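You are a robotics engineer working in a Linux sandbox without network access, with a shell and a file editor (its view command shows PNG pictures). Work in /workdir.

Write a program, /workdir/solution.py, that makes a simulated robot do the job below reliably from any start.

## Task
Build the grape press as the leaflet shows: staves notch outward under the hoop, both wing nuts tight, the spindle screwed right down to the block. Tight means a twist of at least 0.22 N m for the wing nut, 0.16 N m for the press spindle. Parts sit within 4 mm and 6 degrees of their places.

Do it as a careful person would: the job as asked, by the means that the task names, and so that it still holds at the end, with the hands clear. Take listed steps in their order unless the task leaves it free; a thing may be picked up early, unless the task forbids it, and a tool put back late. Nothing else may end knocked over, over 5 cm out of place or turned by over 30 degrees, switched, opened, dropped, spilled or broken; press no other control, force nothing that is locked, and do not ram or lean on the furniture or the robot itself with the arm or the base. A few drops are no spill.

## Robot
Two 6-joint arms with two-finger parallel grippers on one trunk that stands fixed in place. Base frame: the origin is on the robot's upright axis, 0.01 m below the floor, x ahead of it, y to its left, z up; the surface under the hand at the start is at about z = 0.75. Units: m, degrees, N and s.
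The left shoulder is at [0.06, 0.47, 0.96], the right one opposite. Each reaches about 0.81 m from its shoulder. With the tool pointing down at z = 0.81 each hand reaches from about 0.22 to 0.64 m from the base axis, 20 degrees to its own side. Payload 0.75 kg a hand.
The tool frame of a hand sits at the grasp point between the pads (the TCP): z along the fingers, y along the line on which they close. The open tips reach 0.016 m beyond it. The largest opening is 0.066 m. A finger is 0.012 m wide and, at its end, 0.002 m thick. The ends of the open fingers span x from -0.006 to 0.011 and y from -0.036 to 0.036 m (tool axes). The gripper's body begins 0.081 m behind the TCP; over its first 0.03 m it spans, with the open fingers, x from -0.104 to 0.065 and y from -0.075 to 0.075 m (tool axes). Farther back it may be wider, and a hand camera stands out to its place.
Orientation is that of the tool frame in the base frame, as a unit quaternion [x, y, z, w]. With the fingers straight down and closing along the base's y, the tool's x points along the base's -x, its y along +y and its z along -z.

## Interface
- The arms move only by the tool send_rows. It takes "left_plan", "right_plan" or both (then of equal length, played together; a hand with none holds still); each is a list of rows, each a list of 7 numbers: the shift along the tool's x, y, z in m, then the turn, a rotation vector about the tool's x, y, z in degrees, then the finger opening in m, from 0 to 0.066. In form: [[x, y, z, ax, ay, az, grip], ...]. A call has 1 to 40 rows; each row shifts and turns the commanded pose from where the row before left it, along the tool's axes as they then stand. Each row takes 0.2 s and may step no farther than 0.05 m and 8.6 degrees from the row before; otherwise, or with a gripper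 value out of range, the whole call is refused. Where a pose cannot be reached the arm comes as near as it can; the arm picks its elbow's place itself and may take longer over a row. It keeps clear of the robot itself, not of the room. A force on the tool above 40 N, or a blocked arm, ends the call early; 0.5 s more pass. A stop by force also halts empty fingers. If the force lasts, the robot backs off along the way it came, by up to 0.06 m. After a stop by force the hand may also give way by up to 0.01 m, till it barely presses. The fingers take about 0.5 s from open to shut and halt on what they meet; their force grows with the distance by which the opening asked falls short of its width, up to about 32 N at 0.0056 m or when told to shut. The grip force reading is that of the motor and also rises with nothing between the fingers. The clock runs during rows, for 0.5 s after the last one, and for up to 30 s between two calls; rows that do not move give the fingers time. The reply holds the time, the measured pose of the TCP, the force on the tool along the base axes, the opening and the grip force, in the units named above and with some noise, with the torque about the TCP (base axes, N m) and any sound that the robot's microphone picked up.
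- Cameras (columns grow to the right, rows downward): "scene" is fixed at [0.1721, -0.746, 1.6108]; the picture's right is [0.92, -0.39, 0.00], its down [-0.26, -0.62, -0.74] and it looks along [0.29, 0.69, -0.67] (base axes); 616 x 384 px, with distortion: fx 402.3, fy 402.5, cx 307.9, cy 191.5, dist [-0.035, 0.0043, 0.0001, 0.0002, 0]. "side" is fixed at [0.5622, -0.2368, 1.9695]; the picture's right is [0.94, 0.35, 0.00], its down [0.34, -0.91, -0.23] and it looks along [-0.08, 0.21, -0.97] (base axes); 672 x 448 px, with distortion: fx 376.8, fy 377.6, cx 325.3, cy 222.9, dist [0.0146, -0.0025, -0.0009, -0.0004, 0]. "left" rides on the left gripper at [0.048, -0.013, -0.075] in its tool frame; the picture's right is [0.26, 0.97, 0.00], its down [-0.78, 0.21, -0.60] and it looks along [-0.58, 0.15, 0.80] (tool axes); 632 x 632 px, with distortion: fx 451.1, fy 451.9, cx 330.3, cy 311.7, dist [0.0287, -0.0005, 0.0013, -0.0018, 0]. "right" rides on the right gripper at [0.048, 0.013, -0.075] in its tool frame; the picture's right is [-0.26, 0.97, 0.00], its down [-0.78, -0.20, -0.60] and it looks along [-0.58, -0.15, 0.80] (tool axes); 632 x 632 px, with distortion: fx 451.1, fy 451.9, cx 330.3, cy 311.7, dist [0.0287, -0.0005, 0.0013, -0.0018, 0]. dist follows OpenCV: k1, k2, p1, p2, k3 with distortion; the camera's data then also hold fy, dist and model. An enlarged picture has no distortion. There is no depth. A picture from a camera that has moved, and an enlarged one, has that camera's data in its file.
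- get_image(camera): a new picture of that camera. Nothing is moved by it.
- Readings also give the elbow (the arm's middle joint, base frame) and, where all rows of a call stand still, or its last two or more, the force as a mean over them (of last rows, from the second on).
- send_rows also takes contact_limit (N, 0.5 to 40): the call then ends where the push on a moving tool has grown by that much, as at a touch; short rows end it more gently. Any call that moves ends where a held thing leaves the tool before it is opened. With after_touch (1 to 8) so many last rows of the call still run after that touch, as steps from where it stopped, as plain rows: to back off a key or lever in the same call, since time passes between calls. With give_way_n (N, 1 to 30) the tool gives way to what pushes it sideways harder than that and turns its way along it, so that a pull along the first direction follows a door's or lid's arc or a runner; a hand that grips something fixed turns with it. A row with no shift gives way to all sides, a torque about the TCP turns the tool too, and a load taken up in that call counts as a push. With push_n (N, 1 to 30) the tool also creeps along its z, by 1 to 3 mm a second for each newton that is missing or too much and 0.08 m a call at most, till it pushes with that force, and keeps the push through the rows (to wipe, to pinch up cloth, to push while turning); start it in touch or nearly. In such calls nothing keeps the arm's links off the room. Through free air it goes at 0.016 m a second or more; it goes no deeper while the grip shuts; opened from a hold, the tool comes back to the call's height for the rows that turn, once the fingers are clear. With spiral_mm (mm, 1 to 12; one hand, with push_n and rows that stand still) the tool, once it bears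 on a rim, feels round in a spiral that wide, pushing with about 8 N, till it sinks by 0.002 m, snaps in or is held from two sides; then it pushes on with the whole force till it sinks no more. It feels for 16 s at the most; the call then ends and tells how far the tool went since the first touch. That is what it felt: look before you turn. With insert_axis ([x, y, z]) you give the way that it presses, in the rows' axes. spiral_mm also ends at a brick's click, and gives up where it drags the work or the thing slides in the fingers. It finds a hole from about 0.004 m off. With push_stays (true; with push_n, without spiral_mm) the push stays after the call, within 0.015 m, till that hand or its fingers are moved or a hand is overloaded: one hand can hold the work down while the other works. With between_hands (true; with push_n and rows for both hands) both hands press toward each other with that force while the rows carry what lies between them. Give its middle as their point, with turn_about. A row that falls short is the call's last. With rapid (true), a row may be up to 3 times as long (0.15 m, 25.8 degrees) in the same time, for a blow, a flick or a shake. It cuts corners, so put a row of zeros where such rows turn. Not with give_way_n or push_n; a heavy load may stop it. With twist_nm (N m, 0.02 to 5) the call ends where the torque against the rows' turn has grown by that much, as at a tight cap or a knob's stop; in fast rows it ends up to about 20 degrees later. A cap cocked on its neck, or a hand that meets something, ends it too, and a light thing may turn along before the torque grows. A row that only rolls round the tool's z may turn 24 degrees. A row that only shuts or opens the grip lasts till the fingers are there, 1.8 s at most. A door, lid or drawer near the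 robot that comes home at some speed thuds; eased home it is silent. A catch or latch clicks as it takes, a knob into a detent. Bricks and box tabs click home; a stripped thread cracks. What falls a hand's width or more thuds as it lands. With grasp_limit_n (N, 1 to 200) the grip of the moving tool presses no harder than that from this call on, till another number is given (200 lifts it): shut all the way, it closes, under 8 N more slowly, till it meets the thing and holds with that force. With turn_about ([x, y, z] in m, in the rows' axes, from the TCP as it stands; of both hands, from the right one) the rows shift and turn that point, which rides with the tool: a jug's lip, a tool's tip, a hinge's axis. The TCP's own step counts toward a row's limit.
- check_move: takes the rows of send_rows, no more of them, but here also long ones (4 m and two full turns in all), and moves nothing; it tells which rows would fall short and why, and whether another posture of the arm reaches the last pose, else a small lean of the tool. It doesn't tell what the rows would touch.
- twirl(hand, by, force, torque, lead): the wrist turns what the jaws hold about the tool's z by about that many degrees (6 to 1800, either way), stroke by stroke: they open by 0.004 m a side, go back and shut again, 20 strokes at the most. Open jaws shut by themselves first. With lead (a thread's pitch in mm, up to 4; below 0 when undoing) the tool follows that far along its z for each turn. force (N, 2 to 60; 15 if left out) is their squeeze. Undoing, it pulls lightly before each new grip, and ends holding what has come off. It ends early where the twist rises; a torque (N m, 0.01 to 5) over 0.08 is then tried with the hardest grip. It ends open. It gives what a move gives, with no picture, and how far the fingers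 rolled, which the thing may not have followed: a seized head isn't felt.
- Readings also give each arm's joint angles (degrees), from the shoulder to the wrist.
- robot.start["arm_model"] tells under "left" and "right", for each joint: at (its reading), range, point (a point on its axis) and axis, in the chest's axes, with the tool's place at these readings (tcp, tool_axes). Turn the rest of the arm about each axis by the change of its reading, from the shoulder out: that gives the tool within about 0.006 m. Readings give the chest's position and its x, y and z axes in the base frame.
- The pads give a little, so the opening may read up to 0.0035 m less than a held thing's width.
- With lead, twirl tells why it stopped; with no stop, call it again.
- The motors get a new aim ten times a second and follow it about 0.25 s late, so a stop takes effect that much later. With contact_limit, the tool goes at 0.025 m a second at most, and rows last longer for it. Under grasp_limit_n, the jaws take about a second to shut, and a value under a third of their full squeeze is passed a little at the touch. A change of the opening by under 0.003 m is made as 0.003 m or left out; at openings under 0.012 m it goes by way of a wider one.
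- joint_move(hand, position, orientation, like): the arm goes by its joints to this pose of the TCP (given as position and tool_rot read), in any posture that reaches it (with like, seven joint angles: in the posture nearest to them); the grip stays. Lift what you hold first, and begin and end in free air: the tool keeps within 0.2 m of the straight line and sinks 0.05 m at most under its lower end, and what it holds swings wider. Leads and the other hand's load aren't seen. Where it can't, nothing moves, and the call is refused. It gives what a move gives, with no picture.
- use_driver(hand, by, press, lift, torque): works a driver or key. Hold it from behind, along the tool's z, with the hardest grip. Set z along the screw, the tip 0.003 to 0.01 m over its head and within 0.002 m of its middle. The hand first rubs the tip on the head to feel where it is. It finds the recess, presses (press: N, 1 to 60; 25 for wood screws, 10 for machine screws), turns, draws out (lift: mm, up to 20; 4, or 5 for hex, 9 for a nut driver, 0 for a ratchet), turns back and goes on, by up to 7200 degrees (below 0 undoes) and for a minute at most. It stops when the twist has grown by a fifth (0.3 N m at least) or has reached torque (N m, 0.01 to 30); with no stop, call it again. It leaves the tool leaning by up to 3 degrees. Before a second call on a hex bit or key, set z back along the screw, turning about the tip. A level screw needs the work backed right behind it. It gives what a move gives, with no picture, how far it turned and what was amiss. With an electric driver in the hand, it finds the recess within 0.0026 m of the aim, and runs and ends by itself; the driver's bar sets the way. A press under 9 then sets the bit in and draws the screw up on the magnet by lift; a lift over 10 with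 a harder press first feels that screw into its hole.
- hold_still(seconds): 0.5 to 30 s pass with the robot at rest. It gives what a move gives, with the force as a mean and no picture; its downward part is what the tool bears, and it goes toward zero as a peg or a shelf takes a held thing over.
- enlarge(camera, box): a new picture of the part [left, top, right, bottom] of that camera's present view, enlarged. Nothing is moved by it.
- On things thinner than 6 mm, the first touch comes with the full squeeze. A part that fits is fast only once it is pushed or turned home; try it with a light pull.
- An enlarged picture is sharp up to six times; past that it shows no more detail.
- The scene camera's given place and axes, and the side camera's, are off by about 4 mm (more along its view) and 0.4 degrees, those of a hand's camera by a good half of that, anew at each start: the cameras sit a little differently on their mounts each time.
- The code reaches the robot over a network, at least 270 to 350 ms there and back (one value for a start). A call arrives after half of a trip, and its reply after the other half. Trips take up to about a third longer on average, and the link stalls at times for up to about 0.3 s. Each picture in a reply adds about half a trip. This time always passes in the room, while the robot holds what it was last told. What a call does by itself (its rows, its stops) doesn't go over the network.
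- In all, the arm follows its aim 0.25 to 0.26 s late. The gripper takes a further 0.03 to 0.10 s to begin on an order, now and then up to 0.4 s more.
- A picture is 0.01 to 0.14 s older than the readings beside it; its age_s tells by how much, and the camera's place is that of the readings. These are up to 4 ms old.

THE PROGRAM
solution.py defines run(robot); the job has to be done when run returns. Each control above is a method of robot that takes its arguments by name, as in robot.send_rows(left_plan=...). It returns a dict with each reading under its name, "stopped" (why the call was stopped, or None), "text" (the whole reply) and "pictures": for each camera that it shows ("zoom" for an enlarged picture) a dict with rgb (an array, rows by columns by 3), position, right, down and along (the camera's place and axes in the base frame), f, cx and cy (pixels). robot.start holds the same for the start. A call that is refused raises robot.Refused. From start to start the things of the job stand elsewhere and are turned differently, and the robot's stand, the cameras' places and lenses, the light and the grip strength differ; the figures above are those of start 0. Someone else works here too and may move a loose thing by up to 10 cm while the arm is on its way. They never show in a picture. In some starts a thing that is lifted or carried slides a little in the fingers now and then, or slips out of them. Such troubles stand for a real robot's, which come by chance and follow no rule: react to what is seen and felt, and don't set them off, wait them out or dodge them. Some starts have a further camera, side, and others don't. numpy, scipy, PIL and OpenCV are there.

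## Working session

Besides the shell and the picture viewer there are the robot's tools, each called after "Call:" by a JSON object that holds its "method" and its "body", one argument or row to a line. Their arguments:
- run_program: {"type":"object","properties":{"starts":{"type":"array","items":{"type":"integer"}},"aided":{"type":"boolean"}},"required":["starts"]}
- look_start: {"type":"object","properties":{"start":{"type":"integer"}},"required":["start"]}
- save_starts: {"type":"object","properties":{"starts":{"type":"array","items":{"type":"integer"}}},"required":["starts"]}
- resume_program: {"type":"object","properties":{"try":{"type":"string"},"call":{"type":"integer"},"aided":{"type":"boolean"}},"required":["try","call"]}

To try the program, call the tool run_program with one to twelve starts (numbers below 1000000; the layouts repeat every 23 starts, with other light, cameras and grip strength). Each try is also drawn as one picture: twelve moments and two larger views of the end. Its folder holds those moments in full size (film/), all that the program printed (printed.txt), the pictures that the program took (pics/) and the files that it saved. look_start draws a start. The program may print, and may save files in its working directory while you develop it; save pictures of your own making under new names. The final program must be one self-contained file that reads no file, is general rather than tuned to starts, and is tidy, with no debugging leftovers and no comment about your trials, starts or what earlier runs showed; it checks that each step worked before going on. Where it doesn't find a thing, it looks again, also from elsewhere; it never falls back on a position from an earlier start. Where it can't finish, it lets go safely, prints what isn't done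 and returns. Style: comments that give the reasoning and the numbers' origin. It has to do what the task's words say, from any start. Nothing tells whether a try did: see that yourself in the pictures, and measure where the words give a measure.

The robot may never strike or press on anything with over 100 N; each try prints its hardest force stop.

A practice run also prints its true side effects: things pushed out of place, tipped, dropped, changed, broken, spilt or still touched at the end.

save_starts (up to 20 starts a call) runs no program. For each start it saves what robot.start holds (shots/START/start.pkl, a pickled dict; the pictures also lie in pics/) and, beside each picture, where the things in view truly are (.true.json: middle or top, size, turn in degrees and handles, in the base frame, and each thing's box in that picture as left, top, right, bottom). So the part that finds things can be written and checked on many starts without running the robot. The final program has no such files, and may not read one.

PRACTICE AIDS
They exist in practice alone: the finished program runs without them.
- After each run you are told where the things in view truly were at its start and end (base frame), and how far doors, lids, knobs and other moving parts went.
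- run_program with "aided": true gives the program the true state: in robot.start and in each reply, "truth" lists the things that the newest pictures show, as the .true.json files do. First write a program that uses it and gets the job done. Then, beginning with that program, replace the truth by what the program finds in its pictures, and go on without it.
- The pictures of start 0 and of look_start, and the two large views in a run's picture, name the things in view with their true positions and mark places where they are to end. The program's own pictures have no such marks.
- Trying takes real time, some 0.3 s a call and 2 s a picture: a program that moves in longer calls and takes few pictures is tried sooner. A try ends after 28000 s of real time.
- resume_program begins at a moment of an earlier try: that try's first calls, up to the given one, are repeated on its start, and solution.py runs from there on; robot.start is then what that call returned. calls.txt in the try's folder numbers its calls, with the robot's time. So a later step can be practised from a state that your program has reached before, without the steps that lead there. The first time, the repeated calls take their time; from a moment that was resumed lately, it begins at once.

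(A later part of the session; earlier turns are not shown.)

```bash
cd /workdir && cat src/p3_arm.py
```

```text
# ---------------------------------------------------------------------------------------------
# The hand, in the tool frame: from the task's figures and the fingers' outline in its camera
# ---------------------------------------------------------------------------------------------

WIDE_OPEN = 66
STRADDLE, LET_GO = 14, 4  # how much wider than a thing the fingers open to take it, and to leave it
TIP = np.array([3, 0, 15])  # the fingers' inner faces lean by 6 degrees, so they pinch at their ends


def finger_loft(side, gap):
    root = [(-22.4, 5.7, -40), (15.9, 4.5, -25), (15.9, 21.1, -25), (-22.4, 27.1, -40)]
    end = [(-2, 0, 16.2), (8, 0, 16.6), (8, 1.7, 16.6), (-2, 1.7, 16.2)]
    loft = np.array([root, end, [np.mean(end, 0)] * 4])
    return ((loft + gap / 2 * Y) * [1, side, 1])[:, ::side]


KNUCKLE = Mesh([slab([(-22.4, -40), (-27, -48), (-19, -75), (19, -75), (27, -48), (26, -42), (23, -34), (15.9, -27)],
                     11.25) + 15.75 * Y])
FINGER_DOTS = Mesh([finger_loft(1, 0)]).dots(3)
FINGER_DOTS = np.concatenate([FINGER_DOTS[FINGER_DOTS[:, 2] > 0], Mesh([finger_loft(1, 0)]).dots(7),
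                              KNUCKLE.dots(12)])
# Rail, wrist, and a housing opposite the camera with its bracket.
PALM = [prism([(-17, -75), (17, -75), (31, -13), (31, 13), (17, 75), (-17, 75), (-34, 13), (-34, -13)], -100, -75),
        cuboid(-36, 30, -30, 30, -220, -100), cuboid(-112, -62, -23, 23, -140, -92), cuboid(-62, -35, -13, 13, -140, -105)]
LINK = Mesh([lathe([(0, -20), (32, -20), (32, 310), (0, 310)], n=8)])  # upper arm or forearm
FOREARM, FOREARM_RADIUS = np.outer(np.arange(0, 301, 15), Z), 38  # as thick as its motors


def finger_dots(gap):
    finger = FINGER_DOTS + min(gap, WIDE_OPEN) / 2 * Y
    return np.concatenate([finger, finger * [1, -1, 1]])


def aimed(point, way, tilt):
    """The tool with its fingertips at a point, leaning by tilt so that they point that way, camera below."""
    return shift(point) @ yaw(way) @ turn(np.multiply.outer(180 - tilt, Y)) @ shift(-TIP)


# ---------------------------------------------------------------------------------------------
# An arm
# ---------------------------------------------------------------------------------------------

# From joint to joint with the arm straight up, as robot.start["arm_model"] has them.
LINKS = [(0, 0, 0), (0, 0, 0), (59.55, 0, 300), (0, 0, 200), (0, 0, 100), (0, 0, 199.7)]
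# Waist, shoulder, elbow, forearm roll, wrist pitch, wrist roll. The elbow and the wrist keep
# off straight, where the robot's force reading and its own solving for the joints go wild.
LOWEST = np.array([-100, -65, 31, -150, 6, -168])
HIGHEST = np.array([100, 70, 160, 150, 104, 168])
PARKED = np.array([-25, -35, 105, 0, 80, 0])
PRESS_LEAD = 0.3  # degrees at the shoulder for a newton at the tool
STALL = 4.5  # the lead, in degrees, at which the shoulder's motor has no more to give
LIFTABLE = STALL - 0.85  # up to this lead it lifts readily
SAG = np.array([0, -1.2, -0.2, 0, -0.1, 0])  # the lead with which a stop leaves the joints
ROW_GRAIN = np.array([0.1] * 3 + [0.01] * 3)  # the robot rounds a row to this
# How far the readings may be off: the arm's stand (a twist), its joints, its camera's mount.
FAULT_SIZES = np.array([25, 25, 25, 1, 1, 1.5] + [1, 1, 1, 3, 3, 3] + [3, 3, 4, 0.3, 0.3, 0.3])


class Arm:
    """Knows where its tool truly is at given joint readings, and brings the joints to given readings."""

    def __init__(self, robot, name):
        self.robot, self.name, self.side = robot, name, 1 if name == 'left' else -1
        self.shoulder = np.array([60, 470 * self.side, 960])
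        self.faults = np.zeros(18)
        self.sightings = []  # (joints, camera pose, frame, weights) from pictures of the press
        self.drag = np.zeros((2, 6))  # what the joints lag beyond the figures in lead(), either way
        self.ways = np.zeros(6)  # which way each went last
        self.held, self.in_hand = None, None  # a thing, and its pose in the tool frame
        self.pinch = 0  # the gap between the fingers when that pose was last seen
        self.balks = []  # postures in which taking or placing has failed
        self.opening = WIDE_OPEN
        self.read(robot.start)
        self.command = self.nominal(self.joints)
        self.mount = inv(self.command) @ View(robot.start['pictures'][name]).pose
        self.palm = Mesh(PALM + [cuboid(31, 65, -11, 11, -94, -73) + self.mount[1, 3] * Y])  # with the camera
        self.palm_dots = np.concatenate([self.palm.dots(14), self.palm.corners])

    # Kinematics

    def hand(self, gap):
        """Dots all over the hand."""
        return np.concatenate([finger_dots(gap), self.palm_dots])

    def lowest(self, tools):
        """For each tool pose, how low the hand comes behind the fingers."""
        return (tools[:, 2, :3] @ self.palm.corners.T).min(-1) + tools[:, 2, 3]

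    def chain(self, joints):
        """The frames of the six joints, from the shoulder; the last is the tool."""
        roll, pose, frames = -self.side * Z, np.eye(4), []
        for link, axis, angle in zip(LINKS, (roll, Y, Y, roll, Y, roll), np.moveaxis(joints, -1, 0)):
            pose = pose @ shift(link) @ turn(np.multiply.outer(angle, axis))
            frames.append(pose)
        return np.array(frames)

    def nominal(self, joints):
        """The tool pose that the robot reads, and is to be told, at these joint readings."""
        return shift(self.shoulder) @ self.chain(joints)[-1]

    def frames(self, joints, faults=None):
        faults = self.faults if faults is None else faults
        return shift(self.shoulder) @ twist(faults[:6]) @ self.chain(joints + faults[6:12])

    @property
    def tool(self):
        return self.frames(self.joints)[-1]

    def camera(self, joints, faults=None):
        faults = self.faults if faults is None else faults
        return self.frames(joints, faults)[-1] @ self.mount @ twist(faults[12:])

    def solve(self, tools):
        """The joint readings (elbow up, wrist bent down) for true tool poses; too far off gives a straight elbow."""
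        tools = inv(shift(self.shoulder) @ twist(self.faults[:6])) @ tools
        wrist = apply(tools, np.negative(LINKS[5]))
        upper, fore, crook = norm(LINKS[2]), LINKS[3][2] + LINKS[4][2], np.arctan2(LINKS[2][0], LINKS[2][2])
        bend = np.arccos(np.clip(((wrist ** 2).sum(-1) - upper ** 2 - fore ** 2) / (2 * upper * fore), -1, 1))
        shoulder = np.degrees(np.arctan2(norm(wrist[..., :2], axis=-1), wrist[..., 2]) - crook
                              - np.arctan2(fore * np.sin(bend), upper + fore * np.cos(bend)))
        waist, elbow = heading(wrist), np.degrees(bend + crook)
        rest = turn(np.multiply.outer(-shoulder - elbow, Y)) @ yaw(-waist) @ tools
        joints = [-self.side * waist, shoulder, elbow, -self.side * heading(rest[..., :3, 2]), lean(rest),
                  -self.side * heading(rest[..., 2, :3] * [-1, 1, 1])]
        return np.stack(joints, -1) - self.faults[6:12]

    def line(self, start, end, step):
        """Joint readings along the straight way between two tool poses, the first left out."""
        way = untwist(inv(start) @ end)
        count = int(max(norm(way[:3]), 4 * norm(way[3:])) / step) + 1
        return self.solve(start @ twist(np.linspace(0, 1, count + 1)[1:, None] * way))

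    # Readings and calibration

    def read(self, reply):
        def get(what):
            return np.array(reply[f'{self.name}_{what}'], float)
        # The joints are read to 0.1 degrees, which is 1 mm at the tool; its place is read finer.
        joints = np.delete(get('joint angles'), 2)
        places = place_of(self.nominal(joints + np.vstack([np.zeros(6), 0.01 * np.eye(6)])))
        slopes = (places[1:] - places[0]) / 0.01
        self.joints = joints + slopes @ np.linalg.solve(slopes.T @ slopes + 10 * np.eye(3),
                                                        1000 * get('position') - places[0])
        self.gap, self.torque = 1000 * get('finger_gap'), get('torque')
        self.stopped = reply.get('stopped')

    def look(self):
        view = View(self.robot.get_image(camera=self.name)['pictures'][self.name])
        view.pose, view.joints = self.camera(self.joints), self.joints
        for side in (-1, 1):
            view.blot(apply(self.tool, finger_loft(side, self.gap).reshape(-1, 3)), 7)
            view.blot(apply(self.tool, (KNUCKLE.corners + self.gap / 2 * Y) * [1, side, 1]), 7)
        return view

    def bodies(self):
        frames = self.frames(self.joints)
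        fingers = Mesh([finger_loft(side, self.gap) for side in (-1, 1)])
        return [(LINK, frames[1]), (LINK, frames[2]), (self.palm, frames[5]), (fingers, frames[5]),
                (KNUCKLE, frames[5] @ shift(self.gap / 2 * Y)), (KNUCKLE, frames[5] @ shift(-(self.gap / 2 + 31.5) * Y))]

    def sight(self, view, fit, frame):
        """Note where a picture of the press shows the camera to be."""
        # No one picture counts for more than 0.3 mm and 0.07 degrees, which the readings are good for.
        spread = inv(fit.sureness + 1e-6 * np.eye(6)) + np.diag([0.3] * 3 + [0.07] * 3) ** 2
        self.sightings.append((view.joints, inv(fit.move) @ view.pose, frame, np.linalg.cholesky(inv(spread)).T))

    def calibrate(self):
        """Find the constant faults that best explain the sightings; gives how far each is then off, in spreads."""
        joints, cameras, frames, weights = map(np.array, zip(*self.sightings))

        def misses(faults):
            off = untwist(inv(frames) @ self.camera(joints, faults) @ inv(cameras) @ frames)
            return (weights @ off[..., None])[..., 0]

        prior = np.diag(1 / FAULT_SIZES ** 2)
        for tolerance in (30, 10, 4, 4, 4):
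            miss = misses(self.faults)
            slopes = np.array([(misses(self.faults + step) - miss).ravel() for step in 0.01 * np.eye(18)]) / 0.01
            weighted = slopes / np.repeat(1 + (norm(miss, axis=1) / tolerance) ** 2, 6)
            self.faults = self.faults + np.linalg.solve(weighted @ slopes.T + prior,
                                                        -prior @ self.faults - weighted @ miss.ravel())
        return norm(misses(self.faults), axis=1)

    # Moving

    def burden(self, joints, kg):
        """The lead that the shoulder needs to lift. It grows with how far out elbow, wrist and tool are."""
        _, upper, bend, roll, pitch, _ = np.radians(np.moveaxis(joints, -1, 0))
        fore = upper + bend
        elbow = LINKS[2][0] * np.cos(upper) + LINKS[2][2] * np.sin(upper)
        wrist = elbow + (LINKS[3][2] + LINKS[4][2]) * np.sin(fore)
        tool = wrist + LINKS[5][2] * (np.cos(pitch) * np.sin(fore) + np.sin(pitch) * np.cos(roll) * np.cos(fore))
        return (5.8 * wrist - 1.7 * elbow + (1 + 4.7 * kg) * tool) / 1000 - 0.37

    def lead(self, burden, ways):
        """By how much the command must lead each joint to keep it moving that way (-1 to 1).

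        The figures are the gaps between command and reading after slow moves through free air.
        """
        up = np.array([-0.13, -burden, -0.55, -0.06, -0.3, -0.03]) + self.drag[0]
        down = np.array([0.13, -burden / 7, -0.1, 0.06, -0.05, 0.03]) + self.drag[1]
        return (up + down) / 2 + (down - up) / 2 * ways

    def send(self, commands, opening=None, **limits):
        """Play rows through the given poses, as the robot reads them. False if the call was stopped."""
        self.opening = self.opening if opening is None else float(np.clip(opening, 0, WIDE_OPEN))
        rows = []
        for command in commands:
            way = untwist(inv(self.command) @ command)
            count = int(max(norm(way[:3]) / 49, norm(way[3:]) / 8.5)) + 1  # a row's limits
            for pose in self.command @ twist(np.linspace(0, 1, count + 1)[1:, None] * way):
                step = np.round(untwist(inv(self.command) @ pose) / ROW_GRAIN) * ROW_GRAIN
                self.command = self.command @ twist(step)
                rows.append([*(step[:3] / 1000).tolist(), *step[3:].tolist(), self.opening / 1000])
        for first in range(0, len(rows), 40):
            self.read(self.robot.send_rows(**{f'{self.name}_plan': rows[first:first + 40]}, **limits))
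            if self.stopped:
                self.command = self.nominal(self.joints + SAG)
            if self.held and self.gap < 0.6:
                lost, self.held = self.held, None
                lost.pose = self.tool @ self.in_hand
                raise Lost(lost)
            if self.stopped:
                return False
        return True

    def follow(self, path, opening=None, press=0, **limits):
        """Take the joints through a list of readings, leading each by its friction.

        press: newtons with which the shoulder is to bear down beyond that, where something holds it up.
        """
        # In a small move, a joint that stays keeps most of its lead: taking it back jolts the others.
        small = abs(path[-1] - self.joints).max() < 2
        commands, before, ways = [], self.joints, np.clip(self.ways, -0.7, 0.7) * small
        ways[1] = 1 if press else ways[1]
        for joints, burden in zip(path, self.burden(np.array(path), self.held.kind.kg if self.held else 0)):
            push = np.tanh((joints - before) / 0.08)
            ways = ways * (1 - abs(push)) + push
            lead = self.lead(burden, ways) + [0, press * PRESS_LEAD, 0, 0, 0, 0]
            if not commands and len(path) > 1:  # take up the slack first, so that all joints start together
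                commands.append(before + lead)
            # Near its stall the shoulder lifts only slowly, and sticks unless the elbow jiggles it.
            spare, rise = STALL - burden, max(before[1] - joints[1], 0)
            for step in np.linspace(before, joints, int(rise / max(0.4, 2 * spare - 0.5)) + 2)[1:]:
                jiggle = 0.4 * (-1) ** len(commands) if spare < 0.8 and rise > 0.4 else 0
                commands.append(step + lead + [0, 0, jiggle, 0, 0, 0])
            before = joints
        self.ways = ways
        # The still row at the end lets the arm come to rest before it is read.
        return self.send(self.nominal(np.array(commands + [before + lead])), opening, **limits)

    def travel(self, path, opening=None):
        """Follow a path through free air, and learn from where the joints end how much they lag."""
        arrived = self.follow(path, opening)
        if arrived:
            lag = (path[-1] - self.joints) / 2
            # The shoulder's two ways lie far apart and are learnt one by one.
            share = np.ones((2, 6))
            share[:, 1] = self.ways[1] < -0.9, self.ways[1] > 0.9
            self.drag = np.clip(self.drag + share * lag, -1.3, 1)
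        return arrived

    def error(self, tool, point):
        """What the tool lacks to a pose: the shift of a point of it, and the turn, in base axes."""
        return np.r_[apply(tool, point) - apply(self.tool, point), untwist(tool @ inv(self.tool))[3:]]

    def nudge(self, tool, point, slack):
        """Joint readings that put a point of the tool over its place, within slack in height and angle.

        Shoulder and elbow stick and jerk, so they are left alone where waist and wrist can do it.
        """
        slopes = np.array([self.error(pose, point) for pose in self.frames(self.joints + 0.1 * np.eye(6))[5]]) / 0.1
        weights, error = np.array([20, 20, 1 / slack[0]] + [1 / slack[1]] * 3), self.error(tool, point)
        for moving in ([0, 3, 4, 5], [0, 1, 3, 4, 5]):
            step = np.zeros(6)
            step[moving] = np.linalg.lstsq((slopes[moving] * weights).T, error * weights, rcond=None)[0]
            if norm((error - step @ slopes) * weights) < 1 and abs(step).max() < 3:
                return self.joints + step
        return self.solve(tool)

    def settle(self, tool, point=TIP, within=(1, 2, 1)):
        """Nudge the tool to a pose till a point of it is within so much sideways, in height and in angle.

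        Gives how far off that point stays.
        """
        misses = []
        for _ in range(8):
            error = self.error(tool, point)
            misses.append(norm(error * [1, 1, 1, 4, 4, 4]))
            blocked = len(misses) > 2 and misses[-1] > max(10, 0.7 * misses[-3])
            if blocked or np.less([norm(error[:2]), abs(error[2]), norm(error[3:])], within).all():
                break
            self.travel(self.line(self.tool, tool, 10) if misses[-1] > 10 else
                        [self.nudge(tool, point, 0.7 * np.array(within[1:]))])
        return norm(self.error(tool, point)[:3])

    def grip(self, opening, **limits):
        self.send([self.command] * 2, opening, **limits)

    def jump(self, joints):
        """Go by the joints, which also makes the commanded pose known."""
        self.command = self.nominal(joints)
        self.read(self.robot.joint_move(hand=self.name, position=(place_of(self.command) / 1000).tolist(),
                                        orientation=Rotation.from_matrix(self.command[:3, :3]).as_quat().tolist(),
                                        like=np.insert(joints, 2, 0).tolist()))


def in_reach(joints, give=0):
    """give: by how much the limits may be passed; the wrist still keeps bent."""
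    return ((joints > LOWEST - give) & (joints < HIGHEST + give / 2)).all(-1) & (joints[..., 4] > 3)


def sweep(stops, arm):
    """Joint readings from stop to stop, about a row apart, starting and ending gently."""
    fine = np.concatenate([np.linspace(a, b, 30) for a, b in zip(stops, stops[1:])])
    poses = arm.nominal(fine)
    steps = untwist(inv(poses[:-1]) @ poses[1:])
    rows = np.r_[0, np.cumsum(np.maximum(norm(steps[:, :3], axis=1) / 42, norm(steps[:, 3:], axis=1) / 8) + 1e-9)]
    count = int(rows[-1] + 2.4)
    pace = np.minimum(1, np.minimum(np.arange(count) + 1, count - np.arange(count)) / 2.5)
    marks = np.cumsum(pace) / pace.sum() * rows[-1]
    return np.array([np.interp(marks, rows, joint) for joint in fine.T]).T
```

```bash
cd /workdir && cat src/p6_job.py src/p8_run.py; cat dev/off.py; cat dev/sum.sh dev/tr.sh
```

```text
# ---------------------------------------------------------------------------------------------
# Taking and placing
# ---------------------------------------------------------------------------------------------

def misfit(kind, pose, seat):
    """How far a pose is from a seat: sideways, upward, in lean and in turn."""
    off = inv(seat) @ pose
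    return np.array([norm((place_of(pose) - place_of(seat))[:2]), pose[2, 3] - seat[2, 3], lean(off),
                     abs(wrap(heading(off[:3, 0]), kind.period)) if kind.period else 0])


class Handler(Lookout):
    """Takes parts and puts them down."""

    def close_views(self, arm, thing):
        """The hand's picture and, for a thing at the press, the fixed cameras', all set true on the press base."""
        views, base = [arm.look()], self.scene.base
        if self.scene.at_press(thing):
            views += self.enlarged(self.fixed, [thing.middle], 2.4 * thing.kind.mesh.radius + 40)
            for view in views:
                fit = refine([view], [base.body], self.middle, [1, 1, 1, 0.2, 0.2, 0.2],
                             self.scene.bodies(base, thing) + [thing.body])
                if fit.support > 0.45 and fit.count > 60:
                    if view is views[0]:
                        arm.sight(view, fit, self.middle)
                        arm.calibrate()
                    view.pose = inv(fit.move) @ view.pose
        return views

    def inspect(self, arm, thing, near):
        """Look at a thing from close by and correct its pose; also see that its neighbours are still there."""
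        # Which way round a fallen thing lies shows only from some sides.
        views, wanted = [], 1 if len(thing.rests) == 1 else 3
        for tool in itertools.islice(self.scene.viewpoints(arm, thing.body, near), wanted + 1):
            self.go(arm, tool, WIDE_OPEN)
            views = (views + [arm.look()])[-wanted:]
            pose, fit = recognise(views, thing.kind, thing.pose, 12, self.scene.bodies(thing), thing.loose)
            if len(views) == wanted and fit.support > FAINT and fit.count > 25:
                thing.pose = pose
                for other in self.vanished(views + self.enlarged(self.fixed, [thing.middle], 380), thing):
                    raise Lost(other)
                return
        arm.balks.append(near)
        raise Lost(thing)

    def check_place(self, views, thing, span, loose):
        """Correct the pose of a thing that is at most a few mm off."""
        fit = locate(views, [thing.body], shift(thing.middle), [span, span, 0, 0, 0, span],
                     [span / 2, span / 2, 0.7 * loose, 0.3 * loose, 0.3 * loose, span / 2], self.scene.bodies(thing))
        if fit.support < SEEN or fit.count < 25:
            raise Lost(thing)
        thing.pose = fit.move @ thing.pose

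    def check_hold(self, arm):
        """See how a thing sits in the fingers now."""
        thing = arm.held
        thing.pose = arm.tool @ arm.in_hand
        views, others = self.close_views(arm, thing), self.scene.bodies()
        # It can slide between the pads, swing about the closing line, and spin where it is held by a round part.
        tips, freedom = arm.tool @ shift(TIP), np.array([1, 0.4, 1, 0.7, 2, 0.7])
        slid, arm.pinch = arm.gap < arm.pinch - 3, arm.gap  # so far that the fingers have a thinner part of it
        fit = locate(views, [thing.body], tips, slid * np.array([10, 0, 28, 6, 30, 6]), (1 + 4 * slid) * freedom, others, 8)
        for enough, frame, span in ((1, tips, [8, 0, 8, 4, 20, 4]), (PLAIN, thing.pose, [2, 2, 2, 2, 2, 36]),
                                    (FAINT, tips, [15, 0, 15, 12, 50, 8])):
            if fit.support < enough:
                wide = locate(views, [thing.body], frame, span, 5 * freedom, others)
                fit = wide if wide.support > fit.support + 0.08 and merit(wide) > merit(fit) else fit
        thing.pose = fit.move @ thing.pose
        arm.in_hand = inv(arm.tool) @ thing.pose

    def take(self, thing, carry):
        """Pinch a thing and lift it a little."""
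        arm, swivel = carry.arm, inv(thing.pose) @ carry.start
        grasp = swivel @ carry.grasp
        self.go(arm, raised(arm, thing.pose @ grasp, TIP, 32), straddle(thing, carry))
        for height, span, within in (27, 6, (2, 3, 2)), (0, 3, (2, 3, 2)), (0, 0, (1, 1, 1.5)):
            if arm.settle(raised(arm, thing.pose @ grasp, TIP, height), within=within) > 6:
                arm.balks.append(arm.solve(thing.pose @ grasp))
                raise Lost(thing)  # something is in the way that the scene doesn't have there
            if span:
                self.check_place([arm.look()], thing, span, thing.loose)
        arm.grip(0)
        if arm.gap > carry.width + 3:  # the fingertips have caught a wider part just below
            arm.grip(straddle(thing, carry))
            arm.settle(above(arm.tool, 1.7), within=(1, 0.5, 1.5))
            arm.grip(0)
        arm.held, arm.in_hand, arm.pinch = thing, inv(arm.tool) @ thing.pose @ swivel, arm.gap
        if slide := self.scene.way_in(arm):
            arm.travel(slide)
        foot, pinched = arm.tool, arm.in_hand
        for _ in range(4):  # still too far out, the shoulder's friction reads as 40 N and stops the call
            if arm.travel(way_up(arm, arm.tool, place_of(arm.in_hand))[1:4]):
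                break
            if arm.burden(arm.joints, thing.kind.kg) > LIFTABLE:
                arm.travel(arm.solve(drawn_in(arm, [5, 10])))
        self.check_hold(arm)
        if carry.width == LUG and lean(inv(pinched) @ arm.in_hand) > 12:  # the hoop's far side has stayed down
            self.scene.weak_grip, thing.pose = True, foot @ pinched
            arm.travel(arm.line(arm.tool, foot, 10))
            self.release(arm, thing)
            raise Lost(thing)

    def hover(self, arm, seat, height):
        """Take the held thing from afar to some height over a seat, and see how it is held there."""
        self.go(arm, raised(arm, seat @ inv(arm.in_hand), place_of(arm.in_hand), height + 10))
        self.bring(arm, seat, height, (2, 3, 2))
        self.check_hold(arm)

    def bring(self, arm, seat, height, within):
        """Take the held thing the last bit to some height over a seat; gives how far off it stays."""
        foot = place_of(arm.in_hand)
        return arm.settle(raised(arm, seat @ inv(arm.in_hand), foot, height), foot, within)

    def lower(self, arm, pose, beyond):
        """Take the held thing down to a pose and let the shoulder sink on by so much; gives how far it went on.

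        Were the other joints to go on too, they would shove a thing that is held up sideways.
        """
        path = arm.line(arm.tool, pose @ inv(arm.in_hand), 1.5)
        sink = np.degrees(beyond / norm((place_of(pose) - arm.shoulder)[:2]))
        arm.follow(np.concatenate([path, path[-1] + np.outer([0.5, 1], [0, sink, 0, 0, 0, 0])]))
        return pose[2, 3] - (arm.tool @ arm.in_hand)[2, 3]

    def put(self, arm, seat, depth):
        """Lower the held thing into a seat whose last so many mm are a close fit. False if it won't go in.

        The arm lands within about 1 mm of its aim, which is more than some seats leave, so the thing
        pecks lightly at places round the aim till it sinks in.
        """
        thing = arm.held
        heights = np.arange(depth + 14, depth + 110, 8)
        gaps = room(apply(shift(np.outer(heights, Z)) @ seat, thing.kind.dots), self.scene.others()).min(0)
        clear = heights[(gaps > 9).argmax()]  # from there down it may pass close by other things
        self.hover(arm, seat, clear)
        if clear > heights[0]:
            self.bring(arm, seat, clear - 3, (1.5, 3, 1.5))
            self.bring(arm, seat, heights[0] + 2, (2, 3, 2))
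            self.check_hold(arm)
        self.bring(arm, seat, heights[0], (1.2, 2, 1.5))
        for attempt in range(14):
            aim = shift(apply(yaw(137.5 * attempt), 0.5 * np.sqrt(max(attempt - 2, 0)) * X)) @ seat
            if self.bring(arm, aim, depth + 2, (0.6, 1.2, 0.8)) > 6 and attempt > 1:
                break  # something is in the way
            if not depth or self.lower(arm, above(aim, depth - 1), 6) > 2.5:
                for beyond in (5, 14, 25):  # what rubs gets a firmer push, of up to 8 N
                    if self.lower(arm, seat, beyond) > -1.8:
                        break
                self.check_hold(arm)
                # The hand may hide how deep it is. If it keeps stopping short, it is let go and looked at then.
                allowed = [3 if depth else 1.3, 2.5, 5, 5] if attempt < 3 else [4, max(depth - 3, 3), 7, 6]
                if (misfit(thing.kind, thing.pose, seat) < allowed).all():
                    return True
            self.bring(arm, seat, depth + 5, (2, 3, 2))
            self.check_hold(arm)
        arm.balks.append(arm.solve(seat @ inv(arm.in_hand)))
        return False

    def release(self, arm, thing, most=STRADDLE):
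        """Take the push off, open by as much as the neighbours allow, and rise."""
        arm.held = None
        arm.follow([arm.joints])
        openings = np.minimum(arm.gap + 1.5 + np.arange(LET_GO, most + 1, 2), WIDE_OPEN)  # the pads give by 1.5 mm
        hands = np.array([apply(arm.tool, arm.hand(opening)) for opening in openings])
        gaps = room(hands, self.scene.others(thing)).min(0)
        arm.grip(openings[np.cumprod(gaps > min(gaps[0], 7) - 0.5).sum() - 1])
        arm.travel(way_up(arm, arm.tool)[1:4])

    def set_down(self, arm, spot):
        """Leave the held thing on the table."""
        thing = arm.held
        for _ in range(3):
            self.hover(arm, spot, 16)
            self.bring(arm, spot, 5, (3, 2, 1))
            self.lower(arm, spot, 6)
            self.check_hold(arm)
            if lean(thing.pose @ inv(spot)) < 5:  # a stave topples from 8 degrees on
                break
        self.release(arm, thing)
        thing.pose = shift((place_of(thing.pose) - place_of(spot)) * [1, 1, 0]) @ spot

    def put_aside(self, arm):
        """Take the held thing to the handiest free spot; if none can be reached, leave it on what is below."""
        scene, thing = self.scene, arm.held
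        for like in None, thing.pose, aimed(ORIGIN, 0, 30) @ arm.in_hand:  # resting, as it leans, or as suits the hand
            if carry := scene.plan(thing, scene.spots(thing, like)):
                return self.set_down(arm, carry.target)
        moves, _ = Relief(scene.table, scene.bodies()).drop(thing.kind, thing.pose, np.eye(4)[None])
        self.lower(arm, moves[0] @ thing.pose, 6)
        self.leave(arm)

    def shove(self, thing):
        """Push a thing to where a hand can take it. It may veer, so it then counts as lost."""
        arm = self.arms[int(thing.middle[1] < 0)]
        self.inspect(arm, thing, PARKED)
        arm, opening, tools, target = self.scene.plan_shove(thing)
        self.go(arm, raised(arm, tools[0], TIP, 32), opening)
        for tool in raised(arm, tools[0], TIP, 25), *tools:
            if arm.settle(tool, within=(3, 1.5, 3)) > 8:
                break
        arm.travel(way_up(arm, arm.tool)[1:4])
        thing.pose = target
        raise Lost(thing)

    def make_way(self, thing, goal):
        """No hand can take a thing to a goal: move a neighbour of either off if that helps, or else the thing itself."""
        scene = self.scene
        stuck = Thing(thing.kind, goal) if scene.can_take(thing) else thing
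        apart = {other: norm(other.middle - stuck.middle) - other.kind.mesh.radius for other in scene.others(thing)
                 if other.kind.pinches and (other.seat is None or other.kind is thing.kind is STAVE)}
        near = [other for other in sorted(apart, key=apart.get) if apart[other] < 90 and scene.can_take(other)]
        if near and scene.can_take(stuck, *near):
            other = next((other for other in near if scene.can_take(stuck, other)), near[0])
            carry = scene.plan(other, scene.spots(other))
            self.inspect(carry.arm, other, carry.arm.solve(carry.start @ carry.grasp))
            other.seat = None
            self.take(other, carry)
            self.put_aside(carry.arm)
        else:
            self.shove(thing)

    def next_carry(self, things, goals, goal_costs):
        """Of some things the one that is cheapest to bring to a goal, and its next carry if there is any."""
        chosen, best, limit = things[0], None, np.inf
        for regrasps, thing in itertools.product(range(3), things):
            if regrasps * REGRASP_COST < limit and (carry := self.scene.plan(thing, goals, goal_costs, limit, regrasps)):
                chosen, best, limit = thing, carry, carry.cost
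        return chosen, best

    def fetch(self, kind, goals, goal_costs):
        """Get a loose thing of a kind into a hand, held so that it can go to one of the goals. Gives that carry."""
        for _ in range(7):
            # One that has fallen at the press goes first: it is in the others' way, or they would wall it in.
            things = self.scene.unseated(kind)
            things = [thing for thing in things if self.scene.at_press(thing, 60)] or things
            thing, carry = self.next_carry(things, goals, goal_costs)
            if carry:
                self.inspect(carry.arm, thing, carry.arm.solve(carry.start @ carry.grasp))
                _, carry = self.next_carry([thing], goals, goal_costs)
            if not carry:
                self.make_way(thing, goals[np.argmin(goal_costs)])
                continue
            self.take(thing, carry)
            _, onward = self.next_carry([thing], goals, goal_costs)
            if not onward:
                self.put_aside(carry.arm)
            elif onward.final:
                return onward
            else:
                self.set_down(carry.arm, onward.target)
        raise Trouble(f'no grasp brings the {kind.name} to its place')

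    def leave(self, arm, fall=0):
        """Let go of a thing so high above its seat, and see how it sits then."""
        thing = arm.held
        self.release(arm, thing)
        thing.pose = above(thing.pose, -fall)
        pose, fit = recognise(self.close_views(arm, thing), thing.kind, thing.pose, 4, self.scene.bodies(thing), 5)
        if fit.support < SEEN:
            raise Lost(thing)
        thing.pose = pose


# ---------------------------------------------------------------------------------------------
# The job
# ---------------------------------------------------------------------------------------------

def sits(thing, seat):
    """The task allows 4 mm and 6 degrees. The staves leave the plate less; threads may be part way down."""
    aside, up, leaning, turned = misfit(thing.kind, thing.pose, seat)
    return (aside < (1.7 if thing.kind is PLATE else 3.3) and -(16 if thing.kind in THREADS else 3.3) < up < 3.3
            and max(leaning, turned) < 5.2)


class Builder(Turner):
    """Goes through the leaflet's steps."""

    def install(self, kind, seats, depth, seat_costs=0):
        """Get a thing of a kind into one of the seats, which are so deep, whatever gets moved or slips."""
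        for _ in range(12):
            try:
                for thing, seat in itertools.product(self.scene.unseated(kind), seats):
                    if sits(thing, seat):
                        if kind in THREADS:
                            thing.pose = level(seat, thing.pose[2, 3])
                            self.screw_down(thing)
                        thing.seat = seat
                        return
                # Held by its wall, the hoop has to slide the last bit by itself: the inner finger meets the staves.
                fall = 8 * (kind is HOOP and self.scene.weak_grip)
                carry = self.fetch(kind, above(seats, fall), seat_costs)
                arm = carry.arm
                thing = arm.held
                if not (self.start_nut(arm, carry.target) if kind is NUT else self.put(arm, carry.target, depth - fall)):
                    self.put_aside(arm)
                elif kind in THREADS:  # it is looked at before each stroke
                    self.release(arm, thing, WIDE_OPEN)
                else:
                    self.leave(arm, fall)
                    if not sits(thing, above(carry.target, -fall)):
                        raise Lost(thing)  # the hand may hide too much of it to tell
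            except Lost as lost:
                self.find_again(lost.thing, seats if lost.thing.kind is kind else [])
        raise Trouble(f'the {kind.name} does not go into its place')

    def upright(self, place, step):
        """Upright poses at a place in the press, so many degrees apart."""
        return self.scene.base.pose @ shift(place) @ yaw(np.arange(0, 360, step))

    def over(self, kind, height):
        """The place in the press at some height over the middle of the part of a kind, as that really sits."""
        pose = next(thing.pose for thing in self.scene.things if thing.kind is kind)
        return [*place_of(inv(self.scene.base.pose) @ pose)[:2], height]

    def look_around(self):
        self.find_base()
        for arm in self.arms:
            self.calibrate(arm)
        self.take_stock()

    def lay_plate(self):
        self.install(PLATE, self.upright(TRAY_TOP * Z, 15), 0)

    def stand_staves(self):
        pockets = self.upright(POCKET_FLOOR * Z, 45) @ shift(STAVE_RADIUS * X)
        costs = self.scene.pocket_costs(pockets)
        for _ in range(14):  # one that is in may have to make way for another
            seats = [thing.seat for thing in self.scene.things if thing.kind is STAVE and thing.seat is not None]
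            filled = sum(1 << k for k, pocket in enumerate(pockets) if any(np.allclose(pocket, seat) for seat in seats))
            if filled == 255:
                return
            self.install(STAVE, pockets, TRAY_TOP - POCKET_FLOOR, costs[filled])
        raise Trouble("the staves keep getting in each other's way")

    def slip_on_hoop(self):
        self.install(HOOP, self.upright((POCKET_FLOOR + STAVE_STEP) * Z, 180), STAVE_HIGH - STAVE_STEP)

    def stand_block(self):
        # Its hollow foot goes over the plate's peg.
        self.install(BLOCK, self.upright(self.over(PLATE, TRAY_TOP + PLATE_THICK), 15), PLATE_HIGH - PLATE_THICK)

    def lay_beam(self):
        self.install(BEAM, self.upright(COLLAR_TOP * Z, 180), STUD_TOP - COLLAR_TOP)

    def screw_on_nuts(self):
        for side in (-1, 1):
            self.install(NUT, self.upright([0, side * POST_Y, STUD_TOP - NUT_LEAD_IN], 10), NUT_LEAD_IN)

    def screw_in_spindle(self):
        start = self.over(BEAM, COLLAR_TOP + BOSS_TOP - SPINDLE_LEAD_IN)
        self.install(SPINDLE, self.upright(start, 10), SPINDLE_LEAD_IN)

    def clear_hands(self):
        for arm in self.arms:
            if arm.held:
                self.put_aside(arm)
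            self.park(arm)


def run(robot):
    builder = Builder(robot)
    steps = [('finding the parts', builder.look_around), ('the plate', builder.lay_plate),
             ('the staves', builder.stand_staves), ('the hoop', builder.slip_on_hoop),
             ('the block', builder.stand_block), ('the beam', builder.lay_beam),
             ('the wing nuts', builder.screw_on_nuts), ('the spindle', builder.screw_in_spindle)]
    for number, (_, step) in enumerate(steps):
        try:
            step()
        except (Trouble, robot.Refused) as trouble:
            print(f'Stopped: {trouble}. Not done: {", ".join(name for name, _ in steps[number:])}.')
            break
    else:
        print('The press is built.')
    try:
        builder.clear_hands()
    except (Trouble, robot.Refused) as trouble:
        print(f'The hands are not clear: {trouble}.')
"offline helpers"
import sys,pickle,glob,os,time,json
sys.path.insert(0,'/workdir/dev')
from core import *
import core
from mont import mont
np.set_printoptions(suppress=True,linewidth=200,precision=2)
def draw(v,bodies,others=(),k=1,col=(0,255,0),im=None):
    if im is None:
        im=v.rgb.copy();im[v.free==0,2]|=96;im=cv2.resize(im,None,fx=k,fy=k,interpolation=cv2.INTER_CUBIC)
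    if len(bodies):
        p,n=v.outline(bodies,others,4/k)
        for u in (v.project(p)+.5)*k-.5: im[int(round(u[1])),int(round(u[0]))]=col
    return im
def load(run):
    "list of (call, kwargs, state, picture)"
    run='/workdir/runs/'+run
    L=pickle.load(open(run+'/log.pkl','rb'));fs=sorted((f for f in glob.glob(run+'/pics/*.png') if not os.path.basename(f).startswith('000')),key=lambda f:int(os.path.basename(f).split('_')[0]))
    P=[];last={}
    if L[0][2]['clock']>1: fs=fs[len(L[0][2]['pictures']):]
    for n,k,q,i in L:
        last.update(q)
        for c,p in q.get('pictures',{}).items():
            if n=='start': continue
            p.update(file=fs[len(P)],cam=k['camera'],zoom=c=='zoom',state=dict(last),call=i);P.append(p)
    return L,P
def pic(p): return {**p,'rgb':cv2.imread(p['file'])[...,::-1].copy()}
class Fake:
    def __init__(s,start): s.start=start
    def get_image(s,camera): return {'pictures':{camera:pic(s.p)}}
def handview(arm,p):
    arm.robot=Fake(None);arm.robot.p=p;arm.read(p['state']);return arm.look()
class Run:
    "views of a run with the calibration of one of its checkpoints"
    def __init__(s,run,ck=None):
        s.L,s.P=load(run);cks=sorted(glob.glob(f'/workdir/runs/{run}/ck_*.pkl'),key=lambda f:int(f.split('_')[-1][:-4]))
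        s.ck=pickle.load(open(cks[-1] if ck is None else f'/workdir/runs/{ck}.pkl' if isinstance(ck,str) else f'/workdir/runs/{run}/ck_{ck}.pkl','rb'))
        st=pickle.load(open('/workdir/shots/0/start.pkl','rb'));s.arms={h:Arm(Fake(st),h) for h in('left','right')}
        for a,x in zip(s.arms.values(),s.ck['arms']): a.faults=x['faults'];a.mount=x['mount'];a.sightings=x['sightings']
        s.base=s.ck['things'][0]['pose'];s.truth=s.L[0][2].get('truth')
    def view(s,call):
        p=[p for p in s.P if p['call']==call][0]
        if p['cam'] in s.arms and not p['zoom']: return handview(s.arms[p['cam']],p)
        v=View(pic(p));v.pose=s.ck['job']['fixes'][p['cam']]@v.pose;return v
def show(ims,cols=3,w=640,out='/tmp/m.png'):
    ims=[cv2.resize(i,(w,int(i.shape[0]*w/i.shape[1])),interpolation=cv2.INTER_AREA) if i.shape[1]!=w else i for i in ims];rows=[]
    for k in range(0,len(ims),cols):
        r=ims[k:k+cols];h=max(i.shape[0] for i in r);row=np.zeros((h,w*cols,3),np.uint8)
        for j,i in enumerate(r): row[:i.shape[0],j*w:j*w+w]=i
        rows.append(row)
    cv2.imwrite(out,np.vstack(rows)[...,::-1])
def fitparams(make,p,views,reaches=(8,5,3,2,2),sd=None):
    "make(p,k) -> (bodies,others) for view k; Gauss-Newton on edges, by finite differences of nearest edge"
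    p=np.array(p,float);p0=p.copy();sd=np.full(len(p),20.) if sd is None else np.array(sd,float)
    def ends(b): return np.concatenate([m.edges[:,:2]@q[:3,:3].T+q[:3,3] for m,q in b])
    for reach in reaches:
        Js=[];os_=[];cs=[]
        for k,v in enumerate(views):
            b,o=make(p,k);pts,n=v.outline(b,o,5)
            if not len(pts): continue
            off,c=v.match(pts,n,reach);E=ends(b);d=E[:,1]-E[:,0]
            t=np.clip(((pts[:,None]-E[:,0])*d).sum(2)/((d*d).sum(1)+1e-9),0,1);e=norm(E[:,0]+t[...,None]*d-pts[:,None],axis=2).argmin(1);t=t[np.arange(len(e)),e][:,None]
            J=[]
            for i in range(len(p)):
                E2=ends(make(p+np.eye(len(p))[i]*.05,k)[0]);J.append(((v.project(E2[e,0]*(1-t)+E2[e,1]*t)-v.project(E[e,0]*(1-t)+E[e,1]*t))*n).sum(1)/.05)
            Js.append(np.array(J).T);os_.append(off);cs.append(c)
        J,off,c=map(np.concatenate,(Js,os_,cs));s=np.zeros(len(p))
        for _ in range(6):
            m=off-J@s;W=J.T*c/(1+(4*m/reach)**2);s=np.linalg.solve(W@J+np.diag(1/sd**2),W@off-(p-p0)/sd**2)
        p=p+s
    print('sup',np.mean(c*(abs(m)<1)).round(2),'p',p,'sd',np.sqrt(np.diag(inv(W@J+np.diag(1/sd**2)))));return p
KINDS={k.name:k for k in vars(core).values() if isinstance(k,Kind)}
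def survey_of(run):
    V=[]
    for d in pickle.load(open(f'/workdir/runs/{run}/views.pkl','rb')):
        v=View.__new__(View);v.__dict__.update(d);v.open=v.telling=v.free;v.edges=None;v.maps={};v.image=np.log(cv2.GaussianBlur(np.float32(v.rgb),(0,0),.8)+60);V.append(v)
    r=Run(run);T=[Thing(k,shift([t['centre'][0]*1000,t['centre'][1]*1000,r.base[2,3]])@yaw(t['yaw']+(90 if k in(HOOP,BEAM) else 0))@k.rests[0]) for t in r.truth for k in [KINDS.get(t['name'])] if k and k.pinches]
    for a in r.arms.values(): a.joints=PARKED+[0,1.,.2,0,0,0]
    for v in V[:-12]: v.blockers=r.arms['left'].bodies()+r.arms['right'].bodies()
    return V,r,T
def things_of(r): return [Thing(KINDS[t['kind']],t['pose'],t['seat']) for t in r.ck['things']]
def file_of(r,call): return [p['file'] for p in r.P if p['call']==call][0]
def job_of(r):
    j=Builder.__new__(Builder);j.arms=list(r.arms.values());T=things_of(r);j.scene=Scene(j.arms,T[0]);j.scene.things=T;j.__dict__.update(r.ck['job']);return j
def survey_job(run,call,r=None):
    "job and views of the survey that ended at a call"
    r=r or Run(run);d=pickle.load(open(f'/workdir/runs/{run}/sv_{call}.pkl','rb'));j=job_of(r)
    T=[Thing(KINDS[n],p,s) for n,p,s in d['things']];j.scene=Scene(j.arms,T[0]);j.scene.things=T;V=[]
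    for x in d['views']:
        p=[p for p in r.P if p['call']==x['call']][0];v=View(pic(p));v.pose=x['pose'];v.free=v.open=v.telling=cv2.imdecode(x['free'],0);v.cam=p['cam'];v.call=x['call']
        if p['zoom']:
            for a in j.arms: a.read(p['state'])
            v.blockers+=j.arms[0].bodies()+j.arms[1].bodies()
        V.append(v)
    truth=[]
    for n,k,q,i in r.L:
        if d['views'][0]['call']<=i<=call:
            for t in q.get('truth') or []:
                if not any(u['name']==t['name'] and norm(np.subtract(u['centre'],t['centre']))<.004 for u in truth): truth.append(t)
    return j,V,truth,d['points']
def unknown(j,truth):
    return [t for t in truth if t['name'] in KINDS and KINDS[t['name']].pinches and not any(h.kind.name==t['name'] and norm(h.middle-np.array(t['centre'])*1000)<22 for h in j.scene.things)]
#!/bin/bash
/workdir/dev/tr.sh $1 ${2:-0} ${3:-99999} 200 | grep -E "TAKE|put |LOST|FOUND|SLIDE|DROP|GAVE|ASIDE|END|START|!" | sed -E '/FOUND/!s/\(\[.*//; s/oak stave/st/; s/send_rows stopped in//; s/; the comm.*//; s/ \(the readings.*//; s/TAKE //; s/(\.[0-9]{2})[0-9]+/\1/g' | cut -c1-130 | awk '/put True/{printf " >%s", $4; next} /passed its limit/{printf " F";next} {printf "\n%s", $0}'; echo
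#!/bin/bash
# trace of a run from call $2 to $3, compact
awk -v a=${2:-0} -v b=${3:-99999} '{n=substr($1,2)+0; if($1!~/^\[/ || (n>=a && n<=b)) print}' /workdir/runs/$1/trace.txt | sed -E 's/ sd \[[^]]*\]//; s/ [0-9]+s\]/]/; s/ +/ /g; s/\[ /[/g; s/ \]/]/g' | cut -c1-${4:-170}
```

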